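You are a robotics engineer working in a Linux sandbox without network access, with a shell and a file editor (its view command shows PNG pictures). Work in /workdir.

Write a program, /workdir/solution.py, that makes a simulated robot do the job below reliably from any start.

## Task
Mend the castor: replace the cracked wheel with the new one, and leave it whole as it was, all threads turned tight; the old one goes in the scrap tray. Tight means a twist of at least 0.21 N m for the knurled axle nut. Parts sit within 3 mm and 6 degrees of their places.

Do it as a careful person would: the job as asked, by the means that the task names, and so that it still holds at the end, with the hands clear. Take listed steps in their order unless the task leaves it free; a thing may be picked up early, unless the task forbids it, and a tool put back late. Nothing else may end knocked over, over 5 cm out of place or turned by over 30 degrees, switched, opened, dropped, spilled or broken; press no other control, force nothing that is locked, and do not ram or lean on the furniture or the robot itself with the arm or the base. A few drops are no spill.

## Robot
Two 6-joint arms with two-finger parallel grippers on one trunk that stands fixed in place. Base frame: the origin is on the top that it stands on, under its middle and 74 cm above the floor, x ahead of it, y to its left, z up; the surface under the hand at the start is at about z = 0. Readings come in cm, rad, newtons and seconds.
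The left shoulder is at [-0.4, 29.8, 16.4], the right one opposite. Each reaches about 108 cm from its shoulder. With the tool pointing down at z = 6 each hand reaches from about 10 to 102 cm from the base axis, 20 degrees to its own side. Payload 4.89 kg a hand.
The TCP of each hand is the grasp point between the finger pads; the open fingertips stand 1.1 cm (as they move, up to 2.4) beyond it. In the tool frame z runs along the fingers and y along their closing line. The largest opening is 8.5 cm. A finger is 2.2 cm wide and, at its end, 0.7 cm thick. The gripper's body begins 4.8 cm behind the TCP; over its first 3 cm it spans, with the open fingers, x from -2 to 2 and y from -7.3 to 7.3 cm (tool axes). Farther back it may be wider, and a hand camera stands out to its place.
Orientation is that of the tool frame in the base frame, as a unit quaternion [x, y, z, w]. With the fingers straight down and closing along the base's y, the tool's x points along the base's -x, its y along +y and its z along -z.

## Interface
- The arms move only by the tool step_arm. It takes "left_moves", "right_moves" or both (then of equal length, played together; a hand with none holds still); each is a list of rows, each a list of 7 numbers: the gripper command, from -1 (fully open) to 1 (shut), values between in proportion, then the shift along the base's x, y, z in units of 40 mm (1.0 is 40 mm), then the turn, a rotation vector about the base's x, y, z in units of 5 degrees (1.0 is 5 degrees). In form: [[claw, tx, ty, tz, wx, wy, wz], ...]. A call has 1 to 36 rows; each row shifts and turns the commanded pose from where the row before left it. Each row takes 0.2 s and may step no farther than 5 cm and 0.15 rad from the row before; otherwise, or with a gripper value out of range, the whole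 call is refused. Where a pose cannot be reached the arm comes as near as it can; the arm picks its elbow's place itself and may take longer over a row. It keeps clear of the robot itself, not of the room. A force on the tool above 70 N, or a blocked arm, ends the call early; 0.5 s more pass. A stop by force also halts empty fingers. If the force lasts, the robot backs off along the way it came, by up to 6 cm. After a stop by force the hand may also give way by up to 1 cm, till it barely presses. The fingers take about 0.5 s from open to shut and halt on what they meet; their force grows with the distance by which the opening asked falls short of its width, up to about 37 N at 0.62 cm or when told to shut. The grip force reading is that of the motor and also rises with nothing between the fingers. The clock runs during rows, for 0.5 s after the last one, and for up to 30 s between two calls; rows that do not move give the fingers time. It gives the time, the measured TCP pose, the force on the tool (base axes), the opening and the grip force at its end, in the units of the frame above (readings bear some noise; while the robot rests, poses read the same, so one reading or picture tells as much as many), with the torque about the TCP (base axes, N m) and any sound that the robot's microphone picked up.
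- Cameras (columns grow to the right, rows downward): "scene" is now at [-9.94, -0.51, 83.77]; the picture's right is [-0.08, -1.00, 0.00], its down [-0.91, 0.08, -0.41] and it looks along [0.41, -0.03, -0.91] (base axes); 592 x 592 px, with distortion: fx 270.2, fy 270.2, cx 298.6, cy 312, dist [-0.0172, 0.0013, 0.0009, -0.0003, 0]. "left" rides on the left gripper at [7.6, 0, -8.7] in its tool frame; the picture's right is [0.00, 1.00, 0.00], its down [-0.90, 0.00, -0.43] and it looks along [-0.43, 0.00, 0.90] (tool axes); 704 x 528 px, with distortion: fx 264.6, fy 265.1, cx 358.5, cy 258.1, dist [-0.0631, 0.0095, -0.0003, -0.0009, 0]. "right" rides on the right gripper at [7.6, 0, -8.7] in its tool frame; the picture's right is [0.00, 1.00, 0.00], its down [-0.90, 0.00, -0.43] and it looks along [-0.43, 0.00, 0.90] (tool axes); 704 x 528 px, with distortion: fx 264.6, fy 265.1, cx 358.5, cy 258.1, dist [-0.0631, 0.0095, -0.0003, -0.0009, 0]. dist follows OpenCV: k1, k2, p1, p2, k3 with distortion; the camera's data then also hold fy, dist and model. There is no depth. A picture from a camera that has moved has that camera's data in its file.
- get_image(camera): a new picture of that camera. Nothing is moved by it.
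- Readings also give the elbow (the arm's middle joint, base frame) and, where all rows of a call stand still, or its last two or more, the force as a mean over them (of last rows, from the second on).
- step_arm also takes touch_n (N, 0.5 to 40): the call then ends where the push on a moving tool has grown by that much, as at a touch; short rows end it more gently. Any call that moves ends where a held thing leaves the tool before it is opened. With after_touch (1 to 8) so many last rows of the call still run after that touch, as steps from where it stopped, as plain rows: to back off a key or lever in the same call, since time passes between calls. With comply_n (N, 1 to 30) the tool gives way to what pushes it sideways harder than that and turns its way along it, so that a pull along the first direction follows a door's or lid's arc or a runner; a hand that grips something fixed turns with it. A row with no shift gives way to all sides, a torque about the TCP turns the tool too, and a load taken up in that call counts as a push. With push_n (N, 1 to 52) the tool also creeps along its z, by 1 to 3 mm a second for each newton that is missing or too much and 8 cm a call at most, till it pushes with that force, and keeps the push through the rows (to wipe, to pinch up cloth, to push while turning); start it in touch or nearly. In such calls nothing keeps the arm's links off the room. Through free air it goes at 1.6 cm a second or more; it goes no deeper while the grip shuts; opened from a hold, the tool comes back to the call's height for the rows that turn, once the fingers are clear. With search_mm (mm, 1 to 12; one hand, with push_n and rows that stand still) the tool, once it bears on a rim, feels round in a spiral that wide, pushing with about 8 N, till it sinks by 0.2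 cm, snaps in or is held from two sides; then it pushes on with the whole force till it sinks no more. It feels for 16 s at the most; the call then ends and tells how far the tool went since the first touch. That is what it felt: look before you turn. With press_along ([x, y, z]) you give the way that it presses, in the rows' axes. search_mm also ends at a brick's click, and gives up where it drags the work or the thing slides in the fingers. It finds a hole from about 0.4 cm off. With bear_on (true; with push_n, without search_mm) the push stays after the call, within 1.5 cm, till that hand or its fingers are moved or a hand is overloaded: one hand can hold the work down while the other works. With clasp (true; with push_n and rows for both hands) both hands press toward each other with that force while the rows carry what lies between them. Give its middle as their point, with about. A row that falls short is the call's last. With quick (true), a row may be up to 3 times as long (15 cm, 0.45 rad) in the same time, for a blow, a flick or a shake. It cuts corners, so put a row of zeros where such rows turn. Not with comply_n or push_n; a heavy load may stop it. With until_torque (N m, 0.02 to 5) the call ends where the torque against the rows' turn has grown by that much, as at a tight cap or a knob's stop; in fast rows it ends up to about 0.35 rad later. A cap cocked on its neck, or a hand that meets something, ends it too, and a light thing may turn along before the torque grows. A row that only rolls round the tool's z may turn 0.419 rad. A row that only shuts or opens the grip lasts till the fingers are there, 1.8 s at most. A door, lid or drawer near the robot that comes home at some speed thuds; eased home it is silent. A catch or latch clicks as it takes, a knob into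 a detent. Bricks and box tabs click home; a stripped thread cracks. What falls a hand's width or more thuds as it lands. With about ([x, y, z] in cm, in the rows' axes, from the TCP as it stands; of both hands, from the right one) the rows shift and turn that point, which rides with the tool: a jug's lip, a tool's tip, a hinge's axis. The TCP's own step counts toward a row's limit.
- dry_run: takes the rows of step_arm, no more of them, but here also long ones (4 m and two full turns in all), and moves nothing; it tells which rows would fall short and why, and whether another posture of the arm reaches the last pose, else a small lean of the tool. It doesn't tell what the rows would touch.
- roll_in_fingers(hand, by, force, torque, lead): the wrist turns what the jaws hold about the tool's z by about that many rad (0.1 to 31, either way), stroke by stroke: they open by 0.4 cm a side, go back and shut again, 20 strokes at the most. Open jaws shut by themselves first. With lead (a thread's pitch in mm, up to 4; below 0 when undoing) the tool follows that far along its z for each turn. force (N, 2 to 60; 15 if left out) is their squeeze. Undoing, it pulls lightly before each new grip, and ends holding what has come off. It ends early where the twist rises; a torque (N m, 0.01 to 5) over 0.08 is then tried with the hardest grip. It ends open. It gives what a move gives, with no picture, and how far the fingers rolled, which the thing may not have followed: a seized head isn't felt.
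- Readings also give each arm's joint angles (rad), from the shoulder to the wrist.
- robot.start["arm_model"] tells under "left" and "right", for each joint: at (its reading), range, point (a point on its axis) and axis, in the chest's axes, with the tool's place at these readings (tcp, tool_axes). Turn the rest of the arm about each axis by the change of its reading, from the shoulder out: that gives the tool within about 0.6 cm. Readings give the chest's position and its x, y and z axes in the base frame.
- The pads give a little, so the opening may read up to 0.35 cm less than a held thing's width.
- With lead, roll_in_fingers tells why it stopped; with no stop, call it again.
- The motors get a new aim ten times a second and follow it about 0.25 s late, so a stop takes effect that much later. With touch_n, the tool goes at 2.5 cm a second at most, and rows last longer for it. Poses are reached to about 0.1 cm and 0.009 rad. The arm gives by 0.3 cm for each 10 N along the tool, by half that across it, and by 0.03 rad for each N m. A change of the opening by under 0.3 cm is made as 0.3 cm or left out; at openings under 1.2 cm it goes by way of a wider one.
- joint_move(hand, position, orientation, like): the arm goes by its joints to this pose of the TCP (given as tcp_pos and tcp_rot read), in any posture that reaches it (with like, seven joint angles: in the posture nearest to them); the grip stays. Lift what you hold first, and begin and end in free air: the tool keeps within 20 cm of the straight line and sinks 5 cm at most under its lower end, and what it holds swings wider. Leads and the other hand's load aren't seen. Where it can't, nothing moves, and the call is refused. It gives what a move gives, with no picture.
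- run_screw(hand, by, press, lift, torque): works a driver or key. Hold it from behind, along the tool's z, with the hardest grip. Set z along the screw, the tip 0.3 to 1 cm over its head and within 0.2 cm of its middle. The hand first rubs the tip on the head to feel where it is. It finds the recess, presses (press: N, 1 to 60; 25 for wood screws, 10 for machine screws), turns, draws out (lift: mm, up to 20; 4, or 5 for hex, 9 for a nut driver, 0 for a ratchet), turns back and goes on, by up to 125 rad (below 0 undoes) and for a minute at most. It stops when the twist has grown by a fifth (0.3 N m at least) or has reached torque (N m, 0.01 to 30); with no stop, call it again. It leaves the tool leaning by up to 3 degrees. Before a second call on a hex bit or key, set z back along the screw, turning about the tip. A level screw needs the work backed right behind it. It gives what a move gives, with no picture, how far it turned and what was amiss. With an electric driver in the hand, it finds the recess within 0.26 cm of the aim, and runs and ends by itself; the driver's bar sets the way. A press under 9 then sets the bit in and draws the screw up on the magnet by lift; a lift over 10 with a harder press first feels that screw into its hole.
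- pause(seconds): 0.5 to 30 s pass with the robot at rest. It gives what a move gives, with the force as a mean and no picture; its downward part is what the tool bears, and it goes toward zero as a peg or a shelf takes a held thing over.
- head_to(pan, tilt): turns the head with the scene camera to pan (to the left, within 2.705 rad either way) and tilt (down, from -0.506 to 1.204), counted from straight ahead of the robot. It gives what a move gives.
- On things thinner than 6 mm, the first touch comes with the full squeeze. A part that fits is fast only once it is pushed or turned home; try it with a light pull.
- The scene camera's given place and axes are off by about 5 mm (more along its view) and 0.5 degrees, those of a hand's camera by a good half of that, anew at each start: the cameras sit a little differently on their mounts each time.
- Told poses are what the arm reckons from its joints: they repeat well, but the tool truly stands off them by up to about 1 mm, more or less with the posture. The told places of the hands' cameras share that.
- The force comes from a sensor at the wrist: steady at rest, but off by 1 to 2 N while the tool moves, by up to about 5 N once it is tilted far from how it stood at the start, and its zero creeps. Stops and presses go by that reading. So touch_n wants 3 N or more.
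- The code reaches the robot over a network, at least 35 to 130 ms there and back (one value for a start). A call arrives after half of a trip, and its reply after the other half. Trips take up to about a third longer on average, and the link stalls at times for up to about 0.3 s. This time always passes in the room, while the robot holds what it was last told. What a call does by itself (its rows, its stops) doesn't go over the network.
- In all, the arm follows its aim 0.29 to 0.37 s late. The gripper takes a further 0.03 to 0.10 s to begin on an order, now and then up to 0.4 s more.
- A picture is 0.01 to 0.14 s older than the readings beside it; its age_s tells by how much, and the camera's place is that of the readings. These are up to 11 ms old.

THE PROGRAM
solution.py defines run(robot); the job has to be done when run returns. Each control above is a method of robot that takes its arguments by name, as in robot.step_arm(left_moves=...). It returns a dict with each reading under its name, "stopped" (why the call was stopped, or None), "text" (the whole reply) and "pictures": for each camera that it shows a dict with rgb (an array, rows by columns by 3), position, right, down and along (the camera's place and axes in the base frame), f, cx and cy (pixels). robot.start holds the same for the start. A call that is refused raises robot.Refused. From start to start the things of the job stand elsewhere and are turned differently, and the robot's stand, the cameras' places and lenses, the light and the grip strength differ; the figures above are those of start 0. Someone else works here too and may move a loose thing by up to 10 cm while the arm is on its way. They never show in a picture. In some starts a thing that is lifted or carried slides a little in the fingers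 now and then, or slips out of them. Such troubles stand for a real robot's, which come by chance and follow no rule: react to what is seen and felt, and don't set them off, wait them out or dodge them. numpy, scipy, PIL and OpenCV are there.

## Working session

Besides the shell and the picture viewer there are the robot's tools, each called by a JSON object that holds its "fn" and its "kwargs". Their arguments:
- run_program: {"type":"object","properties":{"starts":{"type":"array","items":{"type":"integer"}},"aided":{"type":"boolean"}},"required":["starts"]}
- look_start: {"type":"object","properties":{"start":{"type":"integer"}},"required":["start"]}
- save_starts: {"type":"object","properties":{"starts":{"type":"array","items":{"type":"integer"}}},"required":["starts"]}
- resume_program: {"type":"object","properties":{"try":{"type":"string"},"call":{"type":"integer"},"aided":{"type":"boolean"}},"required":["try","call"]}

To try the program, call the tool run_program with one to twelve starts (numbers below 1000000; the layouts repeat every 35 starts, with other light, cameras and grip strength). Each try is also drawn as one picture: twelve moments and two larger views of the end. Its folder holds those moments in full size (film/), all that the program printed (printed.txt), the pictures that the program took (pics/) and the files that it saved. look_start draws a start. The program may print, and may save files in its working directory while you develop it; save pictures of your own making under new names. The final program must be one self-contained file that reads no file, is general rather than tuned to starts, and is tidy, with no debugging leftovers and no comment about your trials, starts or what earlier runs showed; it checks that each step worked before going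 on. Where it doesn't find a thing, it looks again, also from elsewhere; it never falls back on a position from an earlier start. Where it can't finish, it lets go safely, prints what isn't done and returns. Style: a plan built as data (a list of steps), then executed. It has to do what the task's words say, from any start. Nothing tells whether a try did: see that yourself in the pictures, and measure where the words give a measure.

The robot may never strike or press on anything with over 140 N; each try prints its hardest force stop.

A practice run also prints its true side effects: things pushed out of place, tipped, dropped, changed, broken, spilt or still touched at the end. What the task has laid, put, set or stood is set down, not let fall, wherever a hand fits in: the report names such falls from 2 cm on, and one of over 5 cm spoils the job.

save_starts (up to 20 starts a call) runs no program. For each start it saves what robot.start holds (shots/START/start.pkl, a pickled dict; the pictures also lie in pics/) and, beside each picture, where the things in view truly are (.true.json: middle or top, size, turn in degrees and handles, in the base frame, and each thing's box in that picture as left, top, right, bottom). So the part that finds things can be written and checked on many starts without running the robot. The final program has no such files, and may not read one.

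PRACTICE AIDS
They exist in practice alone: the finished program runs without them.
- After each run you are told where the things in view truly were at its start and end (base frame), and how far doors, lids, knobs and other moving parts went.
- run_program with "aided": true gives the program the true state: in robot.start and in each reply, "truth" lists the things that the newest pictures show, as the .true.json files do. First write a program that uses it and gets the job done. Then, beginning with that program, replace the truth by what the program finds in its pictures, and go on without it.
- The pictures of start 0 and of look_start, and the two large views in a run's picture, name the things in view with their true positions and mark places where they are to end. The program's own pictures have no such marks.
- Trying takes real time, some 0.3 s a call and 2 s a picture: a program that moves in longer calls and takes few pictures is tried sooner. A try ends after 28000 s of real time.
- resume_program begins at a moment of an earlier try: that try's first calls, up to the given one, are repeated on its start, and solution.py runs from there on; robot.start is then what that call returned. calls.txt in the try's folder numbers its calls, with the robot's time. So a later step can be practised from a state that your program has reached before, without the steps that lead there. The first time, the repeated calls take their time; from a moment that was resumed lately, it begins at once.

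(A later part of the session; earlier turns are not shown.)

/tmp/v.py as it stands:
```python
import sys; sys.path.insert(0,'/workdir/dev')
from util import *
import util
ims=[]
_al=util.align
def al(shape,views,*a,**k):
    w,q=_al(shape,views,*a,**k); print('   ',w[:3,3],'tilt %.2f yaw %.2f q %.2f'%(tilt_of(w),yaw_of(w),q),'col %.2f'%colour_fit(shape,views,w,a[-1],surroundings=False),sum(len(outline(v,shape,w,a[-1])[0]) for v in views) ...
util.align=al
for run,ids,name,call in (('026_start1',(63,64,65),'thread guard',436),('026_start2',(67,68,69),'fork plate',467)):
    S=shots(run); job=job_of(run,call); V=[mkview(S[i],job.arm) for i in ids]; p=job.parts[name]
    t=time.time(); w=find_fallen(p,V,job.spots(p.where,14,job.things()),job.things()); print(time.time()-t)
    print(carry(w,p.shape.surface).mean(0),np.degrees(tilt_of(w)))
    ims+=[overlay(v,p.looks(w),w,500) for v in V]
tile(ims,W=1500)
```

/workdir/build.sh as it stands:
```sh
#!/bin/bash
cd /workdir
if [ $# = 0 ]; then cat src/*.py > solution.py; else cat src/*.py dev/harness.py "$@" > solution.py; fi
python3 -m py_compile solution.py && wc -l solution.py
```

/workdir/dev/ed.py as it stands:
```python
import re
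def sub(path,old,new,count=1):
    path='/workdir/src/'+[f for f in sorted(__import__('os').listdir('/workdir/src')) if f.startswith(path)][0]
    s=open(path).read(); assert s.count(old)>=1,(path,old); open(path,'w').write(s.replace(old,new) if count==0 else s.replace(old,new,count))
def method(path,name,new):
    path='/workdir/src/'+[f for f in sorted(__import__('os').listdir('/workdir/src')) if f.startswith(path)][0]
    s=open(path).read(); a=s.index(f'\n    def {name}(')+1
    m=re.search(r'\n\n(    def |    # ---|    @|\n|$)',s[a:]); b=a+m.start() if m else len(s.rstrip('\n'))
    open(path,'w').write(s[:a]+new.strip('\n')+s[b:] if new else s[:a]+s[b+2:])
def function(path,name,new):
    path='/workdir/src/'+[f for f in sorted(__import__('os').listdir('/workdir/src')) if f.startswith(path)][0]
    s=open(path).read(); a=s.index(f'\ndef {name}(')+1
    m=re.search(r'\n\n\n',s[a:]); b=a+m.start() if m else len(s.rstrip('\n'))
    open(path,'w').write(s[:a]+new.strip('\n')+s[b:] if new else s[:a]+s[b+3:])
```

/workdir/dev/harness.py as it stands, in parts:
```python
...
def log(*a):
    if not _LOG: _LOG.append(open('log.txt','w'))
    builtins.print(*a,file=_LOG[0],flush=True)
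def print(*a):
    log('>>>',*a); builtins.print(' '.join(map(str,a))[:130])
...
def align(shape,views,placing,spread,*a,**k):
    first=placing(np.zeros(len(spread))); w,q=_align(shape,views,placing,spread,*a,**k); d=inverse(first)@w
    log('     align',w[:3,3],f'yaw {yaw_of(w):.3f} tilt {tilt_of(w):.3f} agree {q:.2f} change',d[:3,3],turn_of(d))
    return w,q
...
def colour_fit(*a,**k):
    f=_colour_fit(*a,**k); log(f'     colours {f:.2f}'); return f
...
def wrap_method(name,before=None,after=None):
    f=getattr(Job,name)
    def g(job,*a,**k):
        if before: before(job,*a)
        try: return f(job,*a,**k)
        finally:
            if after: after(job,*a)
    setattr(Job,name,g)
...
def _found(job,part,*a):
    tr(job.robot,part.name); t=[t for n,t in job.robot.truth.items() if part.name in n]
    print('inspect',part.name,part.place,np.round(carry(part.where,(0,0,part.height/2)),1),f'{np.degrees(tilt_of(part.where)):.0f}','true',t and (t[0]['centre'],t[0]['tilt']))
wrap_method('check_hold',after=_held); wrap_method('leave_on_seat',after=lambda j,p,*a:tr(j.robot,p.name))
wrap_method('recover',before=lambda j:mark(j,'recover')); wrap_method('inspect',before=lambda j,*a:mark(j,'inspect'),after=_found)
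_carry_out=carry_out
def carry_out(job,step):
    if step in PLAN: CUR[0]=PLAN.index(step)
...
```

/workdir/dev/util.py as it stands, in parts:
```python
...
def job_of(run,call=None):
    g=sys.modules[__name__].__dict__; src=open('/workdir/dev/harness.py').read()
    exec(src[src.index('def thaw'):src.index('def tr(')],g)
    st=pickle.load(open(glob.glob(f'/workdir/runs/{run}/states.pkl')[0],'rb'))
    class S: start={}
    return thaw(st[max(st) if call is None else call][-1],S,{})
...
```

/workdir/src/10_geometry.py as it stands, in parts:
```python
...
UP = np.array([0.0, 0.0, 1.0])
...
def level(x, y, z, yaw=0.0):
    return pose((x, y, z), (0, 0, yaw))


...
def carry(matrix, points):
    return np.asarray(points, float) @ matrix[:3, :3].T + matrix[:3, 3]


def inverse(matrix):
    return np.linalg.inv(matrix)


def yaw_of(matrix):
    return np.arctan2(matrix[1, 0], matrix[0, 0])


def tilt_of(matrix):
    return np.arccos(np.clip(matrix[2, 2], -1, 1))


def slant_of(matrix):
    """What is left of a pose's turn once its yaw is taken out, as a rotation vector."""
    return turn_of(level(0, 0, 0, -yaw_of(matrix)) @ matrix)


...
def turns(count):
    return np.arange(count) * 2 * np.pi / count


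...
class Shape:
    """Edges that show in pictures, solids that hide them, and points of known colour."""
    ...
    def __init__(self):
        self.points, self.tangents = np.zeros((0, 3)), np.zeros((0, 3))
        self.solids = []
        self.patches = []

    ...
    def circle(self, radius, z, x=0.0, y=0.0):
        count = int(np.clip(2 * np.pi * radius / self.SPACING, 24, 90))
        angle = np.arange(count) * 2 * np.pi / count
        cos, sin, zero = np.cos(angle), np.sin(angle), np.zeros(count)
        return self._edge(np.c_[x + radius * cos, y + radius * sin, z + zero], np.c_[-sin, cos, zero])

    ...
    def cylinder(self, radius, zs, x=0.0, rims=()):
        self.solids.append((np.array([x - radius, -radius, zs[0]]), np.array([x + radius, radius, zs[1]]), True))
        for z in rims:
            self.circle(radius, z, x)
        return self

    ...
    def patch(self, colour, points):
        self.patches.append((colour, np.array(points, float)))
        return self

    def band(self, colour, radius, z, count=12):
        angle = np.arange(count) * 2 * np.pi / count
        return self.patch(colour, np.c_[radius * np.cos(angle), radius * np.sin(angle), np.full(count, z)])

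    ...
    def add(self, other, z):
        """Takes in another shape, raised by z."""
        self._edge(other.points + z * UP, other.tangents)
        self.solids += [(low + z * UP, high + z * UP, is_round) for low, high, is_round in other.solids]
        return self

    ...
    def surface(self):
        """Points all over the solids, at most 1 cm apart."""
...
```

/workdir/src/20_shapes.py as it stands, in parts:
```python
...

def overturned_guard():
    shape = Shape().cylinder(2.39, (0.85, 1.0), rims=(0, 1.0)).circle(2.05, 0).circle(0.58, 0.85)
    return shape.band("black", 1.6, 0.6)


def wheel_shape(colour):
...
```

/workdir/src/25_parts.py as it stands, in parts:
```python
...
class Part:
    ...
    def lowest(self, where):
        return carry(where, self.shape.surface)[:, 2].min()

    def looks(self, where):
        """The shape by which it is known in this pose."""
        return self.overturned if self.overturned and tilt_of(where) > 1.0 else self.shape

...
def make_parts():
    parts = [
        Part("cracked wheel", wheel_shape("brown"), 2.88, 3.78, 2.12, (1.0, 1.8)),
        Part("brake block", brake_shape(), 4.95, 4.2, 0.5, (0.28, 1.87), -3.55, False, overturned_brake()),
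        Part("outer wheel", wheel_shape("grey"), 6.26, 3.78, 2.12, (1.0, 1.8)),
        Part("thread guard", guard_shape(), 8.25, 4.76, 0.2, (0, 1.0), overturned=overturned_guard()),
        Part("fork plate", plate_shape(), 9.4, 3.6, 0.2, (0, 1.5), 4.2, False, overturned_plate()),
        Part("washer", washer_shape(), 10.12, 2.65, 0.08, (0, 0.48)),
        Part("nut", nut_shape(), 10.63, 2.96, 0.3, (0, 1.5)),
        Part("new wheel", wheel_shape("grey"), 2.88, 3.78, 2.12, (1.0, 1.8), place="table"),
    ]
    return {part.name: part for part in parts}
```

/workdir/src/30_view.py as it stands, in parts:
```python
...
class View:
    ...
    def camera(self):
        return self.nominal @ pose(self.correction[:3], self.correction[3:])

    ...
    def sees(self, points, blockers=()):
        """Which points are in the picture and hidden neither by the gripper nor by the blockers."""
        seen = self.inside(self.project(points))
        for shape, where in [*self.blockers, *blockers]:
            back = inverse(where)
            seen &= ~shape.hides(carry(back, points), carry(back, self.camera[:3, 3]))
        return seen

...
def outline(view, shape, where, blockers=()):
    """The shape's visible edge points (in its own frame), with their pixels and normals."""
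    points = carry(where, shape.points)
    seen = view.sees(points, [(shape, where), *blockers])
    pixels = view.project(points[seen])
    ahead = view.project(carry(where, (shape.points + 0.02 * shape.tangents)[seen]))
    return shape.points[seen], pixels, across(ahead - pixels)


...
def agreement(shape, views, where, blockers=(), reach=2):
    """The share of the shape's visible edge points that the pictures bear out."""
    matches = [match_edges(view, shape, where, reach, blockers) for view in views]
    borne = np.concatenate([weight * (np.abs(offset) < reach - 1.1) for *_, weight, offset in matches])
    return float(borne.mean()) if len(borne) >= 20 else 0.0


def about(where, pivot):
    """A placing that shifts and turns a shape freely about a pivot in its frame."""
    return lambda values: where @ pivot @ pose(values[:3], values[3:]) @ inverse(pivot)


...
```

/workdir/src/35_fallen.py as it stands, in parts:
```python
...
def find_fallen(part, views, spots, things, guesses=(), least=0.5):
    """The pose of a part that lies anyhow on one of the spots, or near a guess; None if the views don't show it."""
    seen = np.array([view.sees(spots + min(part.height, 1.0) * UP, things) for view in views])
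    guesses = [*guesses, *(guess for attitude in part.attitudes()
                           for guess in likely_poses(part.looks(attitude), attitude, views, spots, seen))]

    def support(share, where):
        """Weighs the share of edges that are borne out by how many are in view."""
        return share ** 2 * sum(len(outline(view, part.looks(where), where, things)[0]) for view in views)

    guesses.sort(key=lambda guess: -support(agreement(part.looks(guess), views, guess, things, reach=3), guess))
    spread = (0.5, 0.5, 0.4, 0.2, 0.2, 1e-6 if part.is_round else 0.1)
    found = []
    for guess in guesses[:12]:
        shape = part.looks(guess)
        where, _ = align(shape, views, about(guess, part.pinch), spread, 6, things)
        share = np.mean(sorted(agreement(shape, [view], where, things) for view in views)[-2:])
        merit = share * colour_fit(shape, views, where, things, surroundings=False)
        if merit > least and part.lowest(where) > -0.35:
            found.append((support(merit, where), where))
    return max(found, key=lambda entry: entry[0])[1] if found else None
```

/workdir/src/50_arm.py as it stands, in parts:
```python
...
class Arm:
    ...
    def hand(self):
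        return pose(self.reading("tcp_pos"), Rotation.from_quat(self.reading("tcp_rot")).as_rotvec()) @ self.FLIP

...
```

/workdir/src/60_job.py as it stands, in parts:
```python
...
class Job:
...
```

View /tmp/a.png

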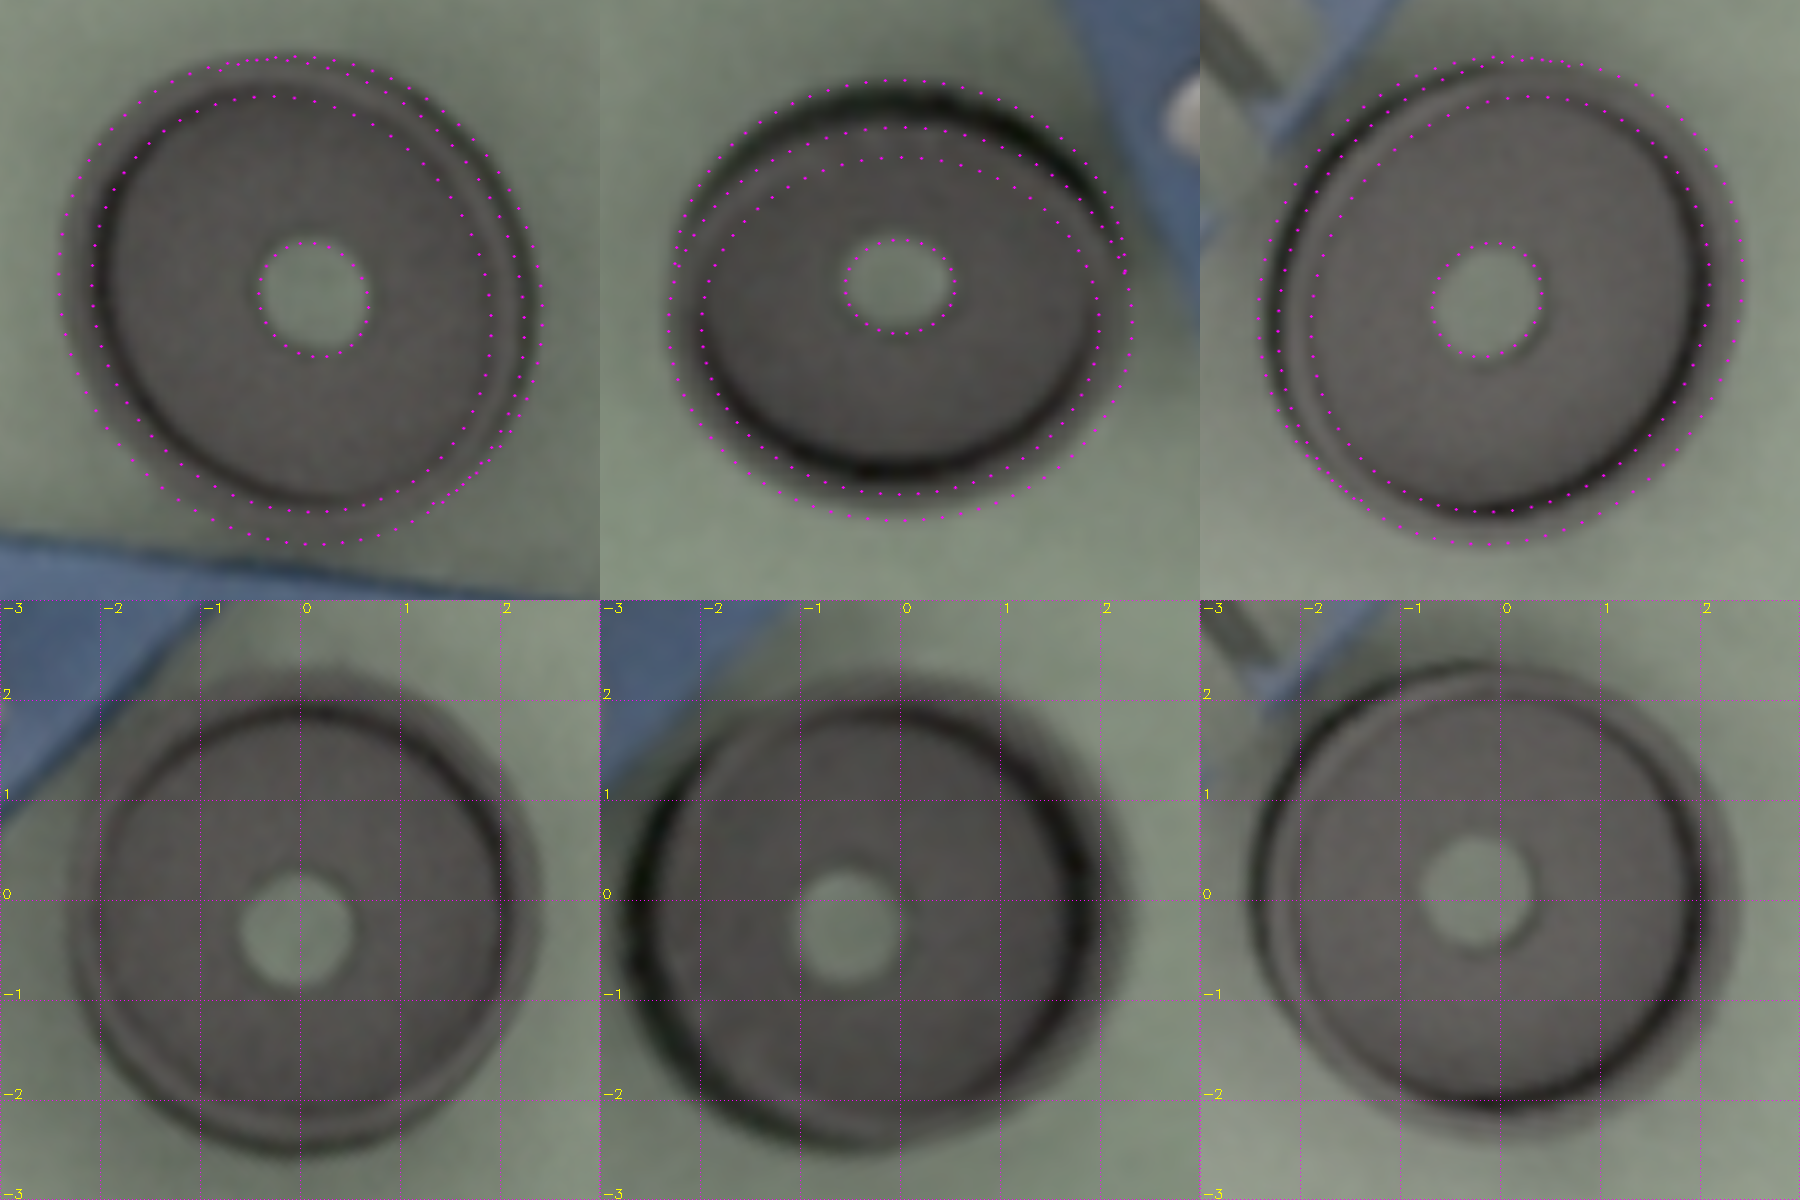

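```bash
cd /workdir && cat > /tmp/e.py <<'E'
import sys; sys.path.insert(0,'/workdir/dev')
from ed import *
sub('10','''        self.points, self.tangents = np.zeros((0, 3)), np.zeros((0, 3))
''','''        self.points = self.tangents = self.facings = np.zeros((0, 3))
''')
method('10','_edge','''
    def _edge(self, points, tangents, facings=0.0):
        self.points = np.vstack([self.points, points])
        self.tangents = np.vstack([self.tangents, np.broadcast_to(tangents, points.shape)])
        self.facings = np.vstack([self.facings, np.broadcast_to(facings, points.shape)])
        return self
''')
method('10','circle','''
    def circle(self, radius, z, x=0.0, wall=0):
        """With wall, it shows only where its wall, which faces outward (1) or inward (-1), faces the eye."""
        angle = turns(int(np.clip(2 * np.pi * radius / self.SPACING, 24, 90)))
        outward = np.c_[np.cos(angle), np.sin(angle), 0 * angle]
        return self._edge((x, 0, z) + radius * outward, np.cross(UP, outward), wall * outward)
''')
sub('10','''        angle = np.arange(count) * 2 * np.pi / count
        return self.patch(colour, np.c_''','''        angle = turns(count)
        return self.patch(colour, np.c_''')
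sub('10','self._edge(other.points + z * UP, other.tangents)','self._edge(other.points + z * UP, other.tangents, other.facings)')
function('20','overturned_guard','''
def overturned_guard():
    shape = Shape().cylinder(2.39, (0.8, 1.0)).circle(2.39, 0).circle(2.39, 0.95, wall=1).circle(0.56, 0.8)
    return shape.circle(2.05, 0, wall=-1).circle(2.05, 0.75, wall=-1).band("black", 1.6, 0.6)
''')
sub('30','''    seen = view.sees(points, [(shape, where), *blockers])
    pixels''','''    facing = ((carry(inverse(where), view.camera[:3, 3]) - shape.points) * shape.facings).sum(axis=1) >= 0
    seen = facing & view.sees(points, [(shape, where), *blockers])
    pixels''')
sub('35','''    spread = (0.5, 0.5, 0.4, 0.2, 0.2, 1e-6 if part.is_round else 0.1)
    found = []
    for guess in guesses[:12]:
        shape = part.looks(guess)
        where, _ = align(shape, views, about(guess, part.pinch), spread, 6, things)
        share = np.mean(sorted(agreement(shape, [view], where, things) for view in views)[-2:])
        merit = share * colour_fit(shape, views, where, things, surroundings=False)
''','''    found = []
    for guess, (sink, tilt, trust) in itertools.product(guesses[:10], ((0.03, 1e-6, 1.0), (0.4, 0.2, 0.92))):
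        shape, pivot = part.looks(guess), inverse(guess) @ level(*(guess @ part.pinch)[:3, 3])
        where, _ = align(shape, views, about(guess, pivot), (0.5, 0.5, sink, tilt, tilt, 0.1), 4, things)
        share = np.mean(sorted(agreement(shape, [view], where, things) for view in views)[-2:])
        merit = trust * share * colour_fit(shape, views, where, things, surroundings=False)
''')
E
python3 /tmp/e.py; sed -i "s/a\[-1\],surroundings=False),sum/a[-1],surroundings=False),'N',sum/" /tmp/v.py; python3 /tmp/v.py
```

```text
    [ 41.332 -12.94    1.001] tilt 3.14 yaw -0.01 q 0.64 col 1.00 N 584
    [ 41.338 -12.981   0.996] tilt 3.10 yaw -0.01 q 0.64 col 1.00 N 585
    [ 40.902 -13.261   1.811] tilt 2.74 yaw -1.92 q 0.40 col 1.00 N 595
    [ 41.211 -13.045   0.75 ] tilt 2.90 yaw -2.01 q 0.54 col 1.00 N 586
    [ 41.282 -13.314   1.826] tilt 2.74 yaw -1.07 q 0.38 col 1.00 N 603
    [ 41.334 -12.995   1.01 ] tilt 3.08 yaw -1.07 q 0.65 col 1.00 N 587
    [ 40.744 -13.066   1.836] tilt 2.74 yaw -3.00 q 0.43 col 1.00 N 585
    [ 41.182 -13.005   0.653] tilt 2.88 yaw 2.98 q 0.51 col 1.00 N 585
    [ 41.364 -13.117   1.829] tilt 2.74 yaw 0.09 q 0.37 col 1.00 N 594
    [ 41.337 -12.968   1.014] tilt 3.11 yaw -0.03 q 0.64 col 1.00 N 584
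    [ 41.322 -12.935  -0.02 ] tilt 0.00 yaw 0.01 q 0.53 col 1.00 N 372
    [ 41.484 -12.847  -0.734] tilt 0.15 yaw -0.02 q 0.71 col 1.00 N 362
    [ 40.977 -12.705   1.816] tilt 2.74 yaw 2.02 q 0.41 col 1.00 N 578
    [ 41.162 -12.93    0.672] tilt 2.89 yaw 1.94 q 0.54 col 1.00 N 584
    [ 41.184 -12.593   1.837] tilt 2.74 yaw 1.11 q 0.37 col 0.99 N 579
    [ 41.337 -12.937   1.012] tilt 3.13 yaw 1.04 q 0.65 col 1.00 N 580
    [ 39.169 -13.804   2.394] tilt 1.57 yaw -2.85 q 0.28 col 0.93 N 576
    [ 39.204 -13.82    2.491] tilt 1.61 yaw -2.01 q 0.30 col 0.93 N 579
    [ 40.764 -12.805   0.925] tilt 0.40 yaw -1.16 q 0.36 col 1.00 N 390
    [ 41.458 -12.837  -0.689] tilt 0.15 yaw -1.02 q 0.69 col 1.00 N 365
7.236671447753906
[ 41.332 -12.94    0.501] 180.0
    [ 35.316 -46.396   1.714] tilt 1.57 yaw 0.67 q 0.74 col 1.00 N 949
    [ 35.194 -46.24    1.636] tilt 1.46 yaw 0.67 q 0.72 col 1.00 N 1030
    [ 41.367 -41.593   1.715] tilt 1.57 yaw -2.47 q 0.61 col 0.89 N 957
    [ 41.237 -41.431   1.649] tilt 1.46 yaw -2.47 q 0.63 col 0.89 N 1033
    [ 42.824 -40.427   1.724] tilt 1.57 yaw -2.47 q 0.57 col 0.89 N 949
    [ 42.704 -40.267   1.699] tilt 1.45 yaw -2.47 q 0.59 col 0.89 N 1033
    [ 38.714 -41.817   1.745] tilt 1.57 yaw -2.46 q 0.43 col 0.67 N 1024
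    [ 38.539 -41.631   1.762] tilt 1.71 yaw -2.45 q 0.47 col 0.67 N 991
    [ 34.084 -47.354   1.722] tilt 1.57 yaw 0.67 q 0.49 col 0.78 N 935
    [ 34.053 -47.119   1.623] tilt 1.45 yaw 0.67 q 0.55 col 0.78 N 1010
    [ 34.955 -46.023   1.754] tilt 1.57 yaw 0.59 q 0.40 col 0.86 N 953
    [ 34.959 -45.998   1.581] tilt 1.58 yaw 0.58 q 0.38 col 0.83 N 954
    [ 34.295 -45.077   1.767] tilt 1.57 yaw 0.61 q 0.33 col 0.67 N 1053
    [ 34.44  -45.024   1.504] tilt 1.53 yaw 0.61 q 0.36 col 0.69 N 1061
    [ 40.87  -40.937   1.768] tilt 1.57 yaw -2.59 q 0.29 col 0.78 N 1061
    [ 40.91  -40.896   1.698] tilt 1.58 yaw -2.59 q 0.29 col 0.78 N 1058
    [ 42.877 -40.608   1.766] tilt 1.57 yaw -2.53 q 0.38 col 0.89 N 956
    [ 42.923 -40.711   1.717] tilt 1.57 yaw -2.57 q 0.32 col 0.78 N 958
    [ 35.706 -46.609   1.777] tilt 1.57 yaw 0.83 q 0.29 col 0.67 N 937
    [ 35.537 -46.532   1.789] tilt 1.48 yaw 0.81 q 0.33 col 0.74 N 986
9.660809993743896
[ 38.126 -43.175   1.723] 83.37071755642167
```

View /tmp/a.png

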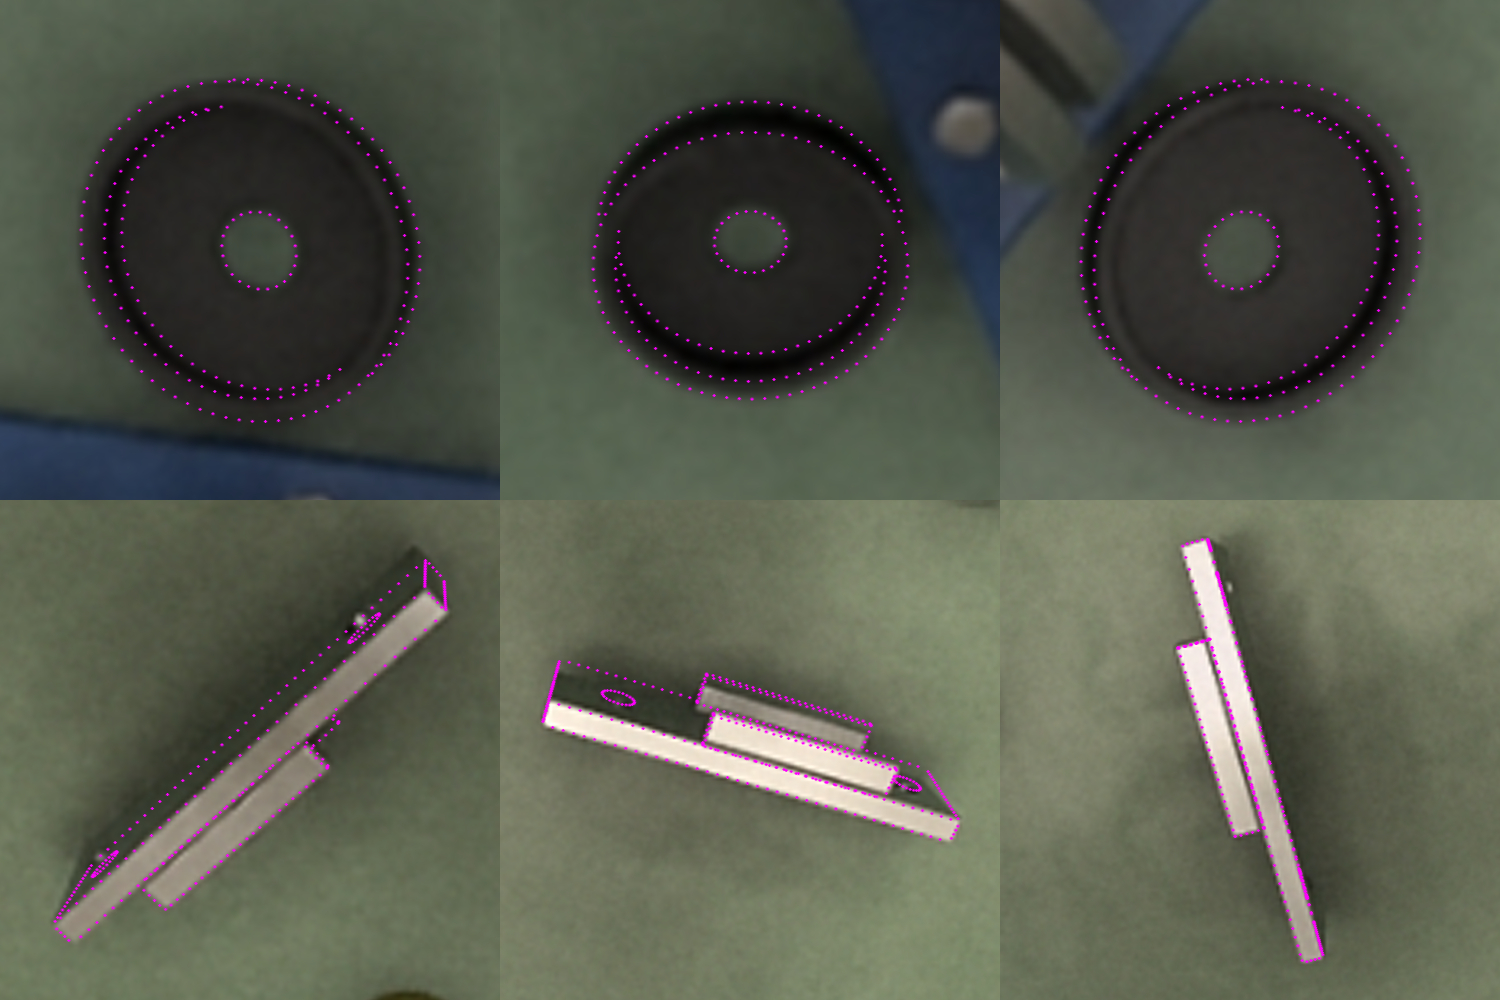

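```bash
cd /workdir && sed -i 's/(0.4, 0.2, 0.92)/(0.4, 0.2, 0.88)/' src/35_fallen.py && sed -i 's/"fork plate", plate_shape(), 9.4, 3.6, 0.2, (0, 1.5)/"fork plate", plate_shape(), 9.4, 3.6, 0.2, (0, 1.55)/' src/25_parts.py && python3 - <<'E'
s=open('/workdir/dev/harness.py').read()
s=s.replace("""    print('inspect',part.name,part.place,np.round(carry(part.where,(0,0,part.height/2)),1)""","""    print('inspect',part.name,part.place,np.round(carry(part.where,(part.shape.surface.min(0)+part.shape.surface.max(0))/2),1)""")
s=s.replace("_carry_out=carry_out\n","""_best_grip=Job.best_grip
def _bg(job,part):
    t=time.process_time(); h,w=_best_grip(job,part); log('     GRIP',h[:3,3],f'yaw {yaw_of(h):.2f} slant',slant_of(h),'width',w,f'{time.process_time()-t:.1f}s'); return h,w
Job.best_grip=_bg
wrap_method('let_go',before=lambda j,*a:log('     LETGO slant',slant_of(j.arm.hand),'part tilt %.2f'%tilt_of(j.arm.hand@j.in_hand),'lowest %.2f'%j.held.lowest(j.arm.hand@j.in_hand)))
_carry_out=carry_out
""")
open('/workdir/dev/harness.py','w').write(s)
E
echo "def run(robot): go_on(robot,'026_start1',436,14)" > dev/r.py; ./build.sh dev/r.py; grep -n STATE runs/026_start1/log.txt | tail -22 | head -12; grep -n "STATE" runs/026_start2/log.txt | sed -n '17,30p';  grep -n "STATE" runs/026_start3/log.txt | tail -12 | head -6
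```

```text
1784 solution.py
221:STATE STEP 8 take off the outer wheel after call 183
251:STATE STEP 9 take off the brake block after call 208
281:STATE STEP 10 put the cracked wheel in the scrap tray after call 233
292:STATE recover after call 242
295:STATE inspect after call 245
345:STATE STEP 11 fit the new wheel after call 283
382:STATE recover after call 301
385:STATE inspect after call 304
468:STATE STEP 12 fit the brake block after call 349
529:STATE STEP 13 fit the outer wheel after call 382
587:STATE STEP 14 fit the thread guard after call 414
629:STATE recover after call 434
586:STATE STEP 14 fit the thread guard after call 404
617:STATE recover after call 414
678:STATE STEP 15 fit the fork plate after call 448
716:STATE recover after call 465
718:STATE inspect after call 467
763:STATE inspect after call 483
801:STATE recover after call 506
804:STATE inspect after call 509
839:STATE recover after call 529
849:STATE recover after call 539
859:STATE recover after call 549
868:STATE recover after call 558
876:STATE recover after call 566
886:STATE STEP 15 lift the hand off the work after call 576
602:STATE STEP 15 fit the fork plate after call 404
660:STATE STEP 16 fit the washer after call 436
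693:STATE recover after call 467
726:STATE recover after call 499
759:STATE recover after call 531
792:STATE recover after call 563
```

{"fn": "resume_program", "kwargs": {"try": "026_start1", "call": 436, "aided": true}}

```text
start 1: the program ran to its end; ended at 763 s after 85 calls; force stops 0; side effects: none; picture: runs/028_start1/film.png
truly, at the start (base frame, cm): new wheel middle [61.9, -32.1, 1.4], turned -77.0 degrees; brake block middle [29.1, -14.7, 6.0], turned -45.0 degrees; outer wheel middle [28.3, -15.6, 7.7], turned -45.0 degrees; thread guard middle [28.3, -15.6, 8.8], turned -45.0 degrees; fork plate middle [31.0, -12.8, 10.2], turned -45.0 degrees; knurled axle nut middle [28.3, -15.6, 11.4], turned -45.0 degrees; cracked wheel middle [28.3, -15.6, 4.3], turned -45.0 degrees; scrap tray top [8.1, 13.1, 0.4], turned -45.0 degrees; leaflet middle [52.7, 2.7, 13.3], turned -49.0 degrees
truly, at the end (base frame, cm): new wheel middle [28.3, -15.5, 4.3], turned -75.0 degrees; brake block middle [29.1, -14.7, 6.0], turned -45.0 degrees; outer wheel middle [28.3, -15.5, 7.7], turned -49.0 degrees; thread guard middle [28.3, -15.5, 8.8], turned 101.0 degrees; fork plate middle [22.8, 3.8, 0.8], turned -45.0 degrees; thick washer middle [35.0, -36.1, 0.3], turned 44.0 degrees; knurled axle nut middle [41.0, -30.1, 0.8], turned 46.0 degrees; cracked wheel middle [8.2, 13.0, 1.8], turned 41.0 degrees; scrap tray top [8.1, 13.1, 0.4], turned -45.0 degrees; leaflet middle [52.7, 2.7, 13.3], turned -49.0 degrees; scrap tray middle [8.1, 13.1, 2.0], turned -45.0 degrees
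inspect thread guard astray [ 41.3 -13.    0.5] 180 true ([41.3, -12.9, 0.5], 180)
inspect thread guard table [ 45.6 -21.7   0.5] 0 true ([45.6, -21.7, 0.5], 0)
```

```bash
cd /workdir; grep -h "GRIP\|LETGO" runs/028_start1/log.txt | cut -c1-160; echo "def run(robot): go_on(robot,'026_start2',467,15)" > dev/r.py; ./build.sh dev/r.py
```

```text
     GRIP [ 41.798 -13.998   2.411] yaw 1.99 slant [-0.   -0.85  0.  ] width 4.76 1.1s
     LETGO slant [-0.011  1.198  0.007] part tilt 1.09 lowest 0.05
     GRIP [ 45.606 -21.72    2.293] yaw 0.77 slant [0. 0. 0.] width 4.76 0.2s
     LETGO slant [ 0.001 -0.003  0.   ] part tilt 0.00 lowest 8.23
1784 solution.py
```

{"fn": "resume_program", "kwargs": {"try": "026_start2", "call": 467, "aided": true}}

```text
start 2: the program ran to its end; ended at 825 s after 83 calls; force stops 0; side effects: none; picture: runs/029_start2/film.png
truly, at the start (base frame, cm): new wheel middle [48.7, -30.1, 1.4], turned -4.0 degrees; brake block middle [29.1, -14.7, 6.0], turned -45.0 degrees; outer wheel middle [28.3, -15.6, 7.7], turned -45.0 degrees; thread guard middle [28.3, -15.6, 8.8], turned -45.0 degrees; fork plate middle [31.0, -12.8, 10.2], turned -45.0 degrees; thick washer middle [28.3, -15.6, 10.4], turned -45.0 degrees; knurled axle nut middle [28.3, -15.6, 11.4], turned -45.0 degrees; cracked wheel middle [28.3, -15.6, 4.3], turned -45.0 degrees; scrap tray top [8.1, 13.1, 0.4], turned -45.0 degrees; leaflet middle [56.2, -1.6, 13.3], turned -42.0 degrees
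truly, at the end (base frame, cm): new wheel middle [28.3, -15.6, 4.3], turned -2.0 degrees; brake block middle [29.1, -14.7, 6.0], turned -45.0 degrees; outer wheel middle [28.3, -15.6, 7.7], turned 151.0 degrees; thread guard middle [28.3, -15.6, 8.8], turned -6.0 degrees; fork plate middle [31.0, -12.8, 10.2], turned -45.0 degrees; thick washer middle [23.0, 1.9, 0.3], turned 45.0 degrees; knurled axle nut middle [34.9, -34.0, 0.8], turned 46.0 degrees; cracked wheel middle [8.3, 13.3, 1.8], turned -85.0 degrees; scrap tray top [8.1, 13.1, 0.4], turned -45.0 degrees; leaflet middle [56.2, -1.6, 13.3], turned -42.0 degrees; scrap tray middle [8.1, 13.1, 2.0], turned -45.0 degrees
inspect fork plate astray [ 37.9 -43.4   1.7] 90 true ([37.8, -43.4, 1.8], 90)
inspect fork plate table [ 45.  -24.7   0.7] 0 true ([44.9, -24.7, 0.8], 0)
```

```bash
cd /workdir && grep -h "GRIP\|LETGO" runs/029_start2/log.txt | cut -c1-160; echo "def run(robot): go_on(robot,'026_start3',436,19)" > dev/r.py; ./build.sh dev/r.py
```

```text
     GRIP [ 38.397 -42.944   4.448] yaw 0.67 slant [ 0.   0.2 -0. ] width 1.55 0.2s
     LETGO slant [ 0.607  0.161 -0.05 ] part tilt 0.97 lowest -0.08
     GRIP [ 45.211 -24.493   2.475] yaw 0.75 slant [0. 0. 0.] width 3.6 0.1s
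     LETGO slant [-0.001  0.003  0.   ] part tilt 0.00 lowest 9.41
1784 solution.py
```

{"fn": "resume_program", "kwargs": {"try": "026_start3", "call": 436, "aided": true}}

```text
start 3: the program ran to its end; ended at 940 s after 299 calls; force stops 0; side effects: none; picture: runs/030_start3/film.png
truly, at the start (base frame, cm): new wheel middle [44.2, -13.0, 1.4], turned -147.0 degrees; brake block middle [29.1, -14.7, 6.0], turned -45.0 degrees; outer wheel middle [28.3, -15.6, 7.7], turned -45.0 degrees; thread guard middle [28.3, -15.6, 8.8], turned -45.0 degrees; fork plate middle [31.0, -12.8, 10.2], turned -45.0 degrees; thick washer middle [28.3, -15.6, 10.4], turned -45.0 degrees; knurled axle nut middle [28.3, -15.6, 11.4], turned -45.0 degrees; cracked wheel middle [28.3, -15.6, 4.3], turned -45.0 degrees; scrap tray top [8.1, 13.1, 0.4], turned -45.0 degrees; leaflet middle [50.5, 8.3, 13.3], turned -44.0 degrees
truly, at the end (base frame, cm): new wheel middle [28.3, -15.6, 4.3], turned 150.0 degrees; outer wheel middle [28.3, -15.6, 7.7], turned 116.0 degrees; thread guard middle [28.3, -15.6, 8.8], turned -4.0 degrees; fork plate middle [31.0, -12.8, 10.2], turned -45.0 degrees; thick washer middle [28.3, -15.6, 10.4], turned 115.0 degrees; knurled axle nut middle [28.3, -15.6, 11.4], turned -133.0 degrees; cracked wheel middle [8.3, 13.3, 1.8], turned -85.0 degrees; scrap tray top [8.1, 13.1, 0.4], turned -45.0 degrees; leaflet middle [50.5, 8.3, 13.3], turned -44.0 degrees
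Trouble in the step 'fit the washer': the washer has moved
inspect washer table [ 46.9 -22.    0.2] 0 true ([46.9, -22.0, 0.3], 0)
```

```bash
cd /workdir && grep -h "GRIP\|LETGO" runs/030_start3/log.txt | cut -c1-160 | head -6; ./build.sh dev/none.py; cp -r src src_v6
```

```text
     GRIP [ 24.925 -41.391   2.638] yaw 0.79 slant [ 0.   0.6 -0. ] width 2.65 9.6s
     GRIP [ 24.511 -41.716   2.67 ] yaw 0.79 slant [0.  0.4 0. ] width 2.65 7.0s
     LETGO slant [-0.001  0.398  0.   ] part tilt 0.00 lowest -0.01
     GRIP [ 46.896 -22.033   2.427] yaw 0.76 slant [0. 0. 0.] width 2.65 0.2s
     LETGO slant [ 0.    -0.004  0.   ] part tilt 0.01 lowest 10.10
     GRIP [ 41.027 -29.999   2.626] yaw 0.76 slant [0. 0. 0.] width 2.96 0.2s
1784 solution.py
```

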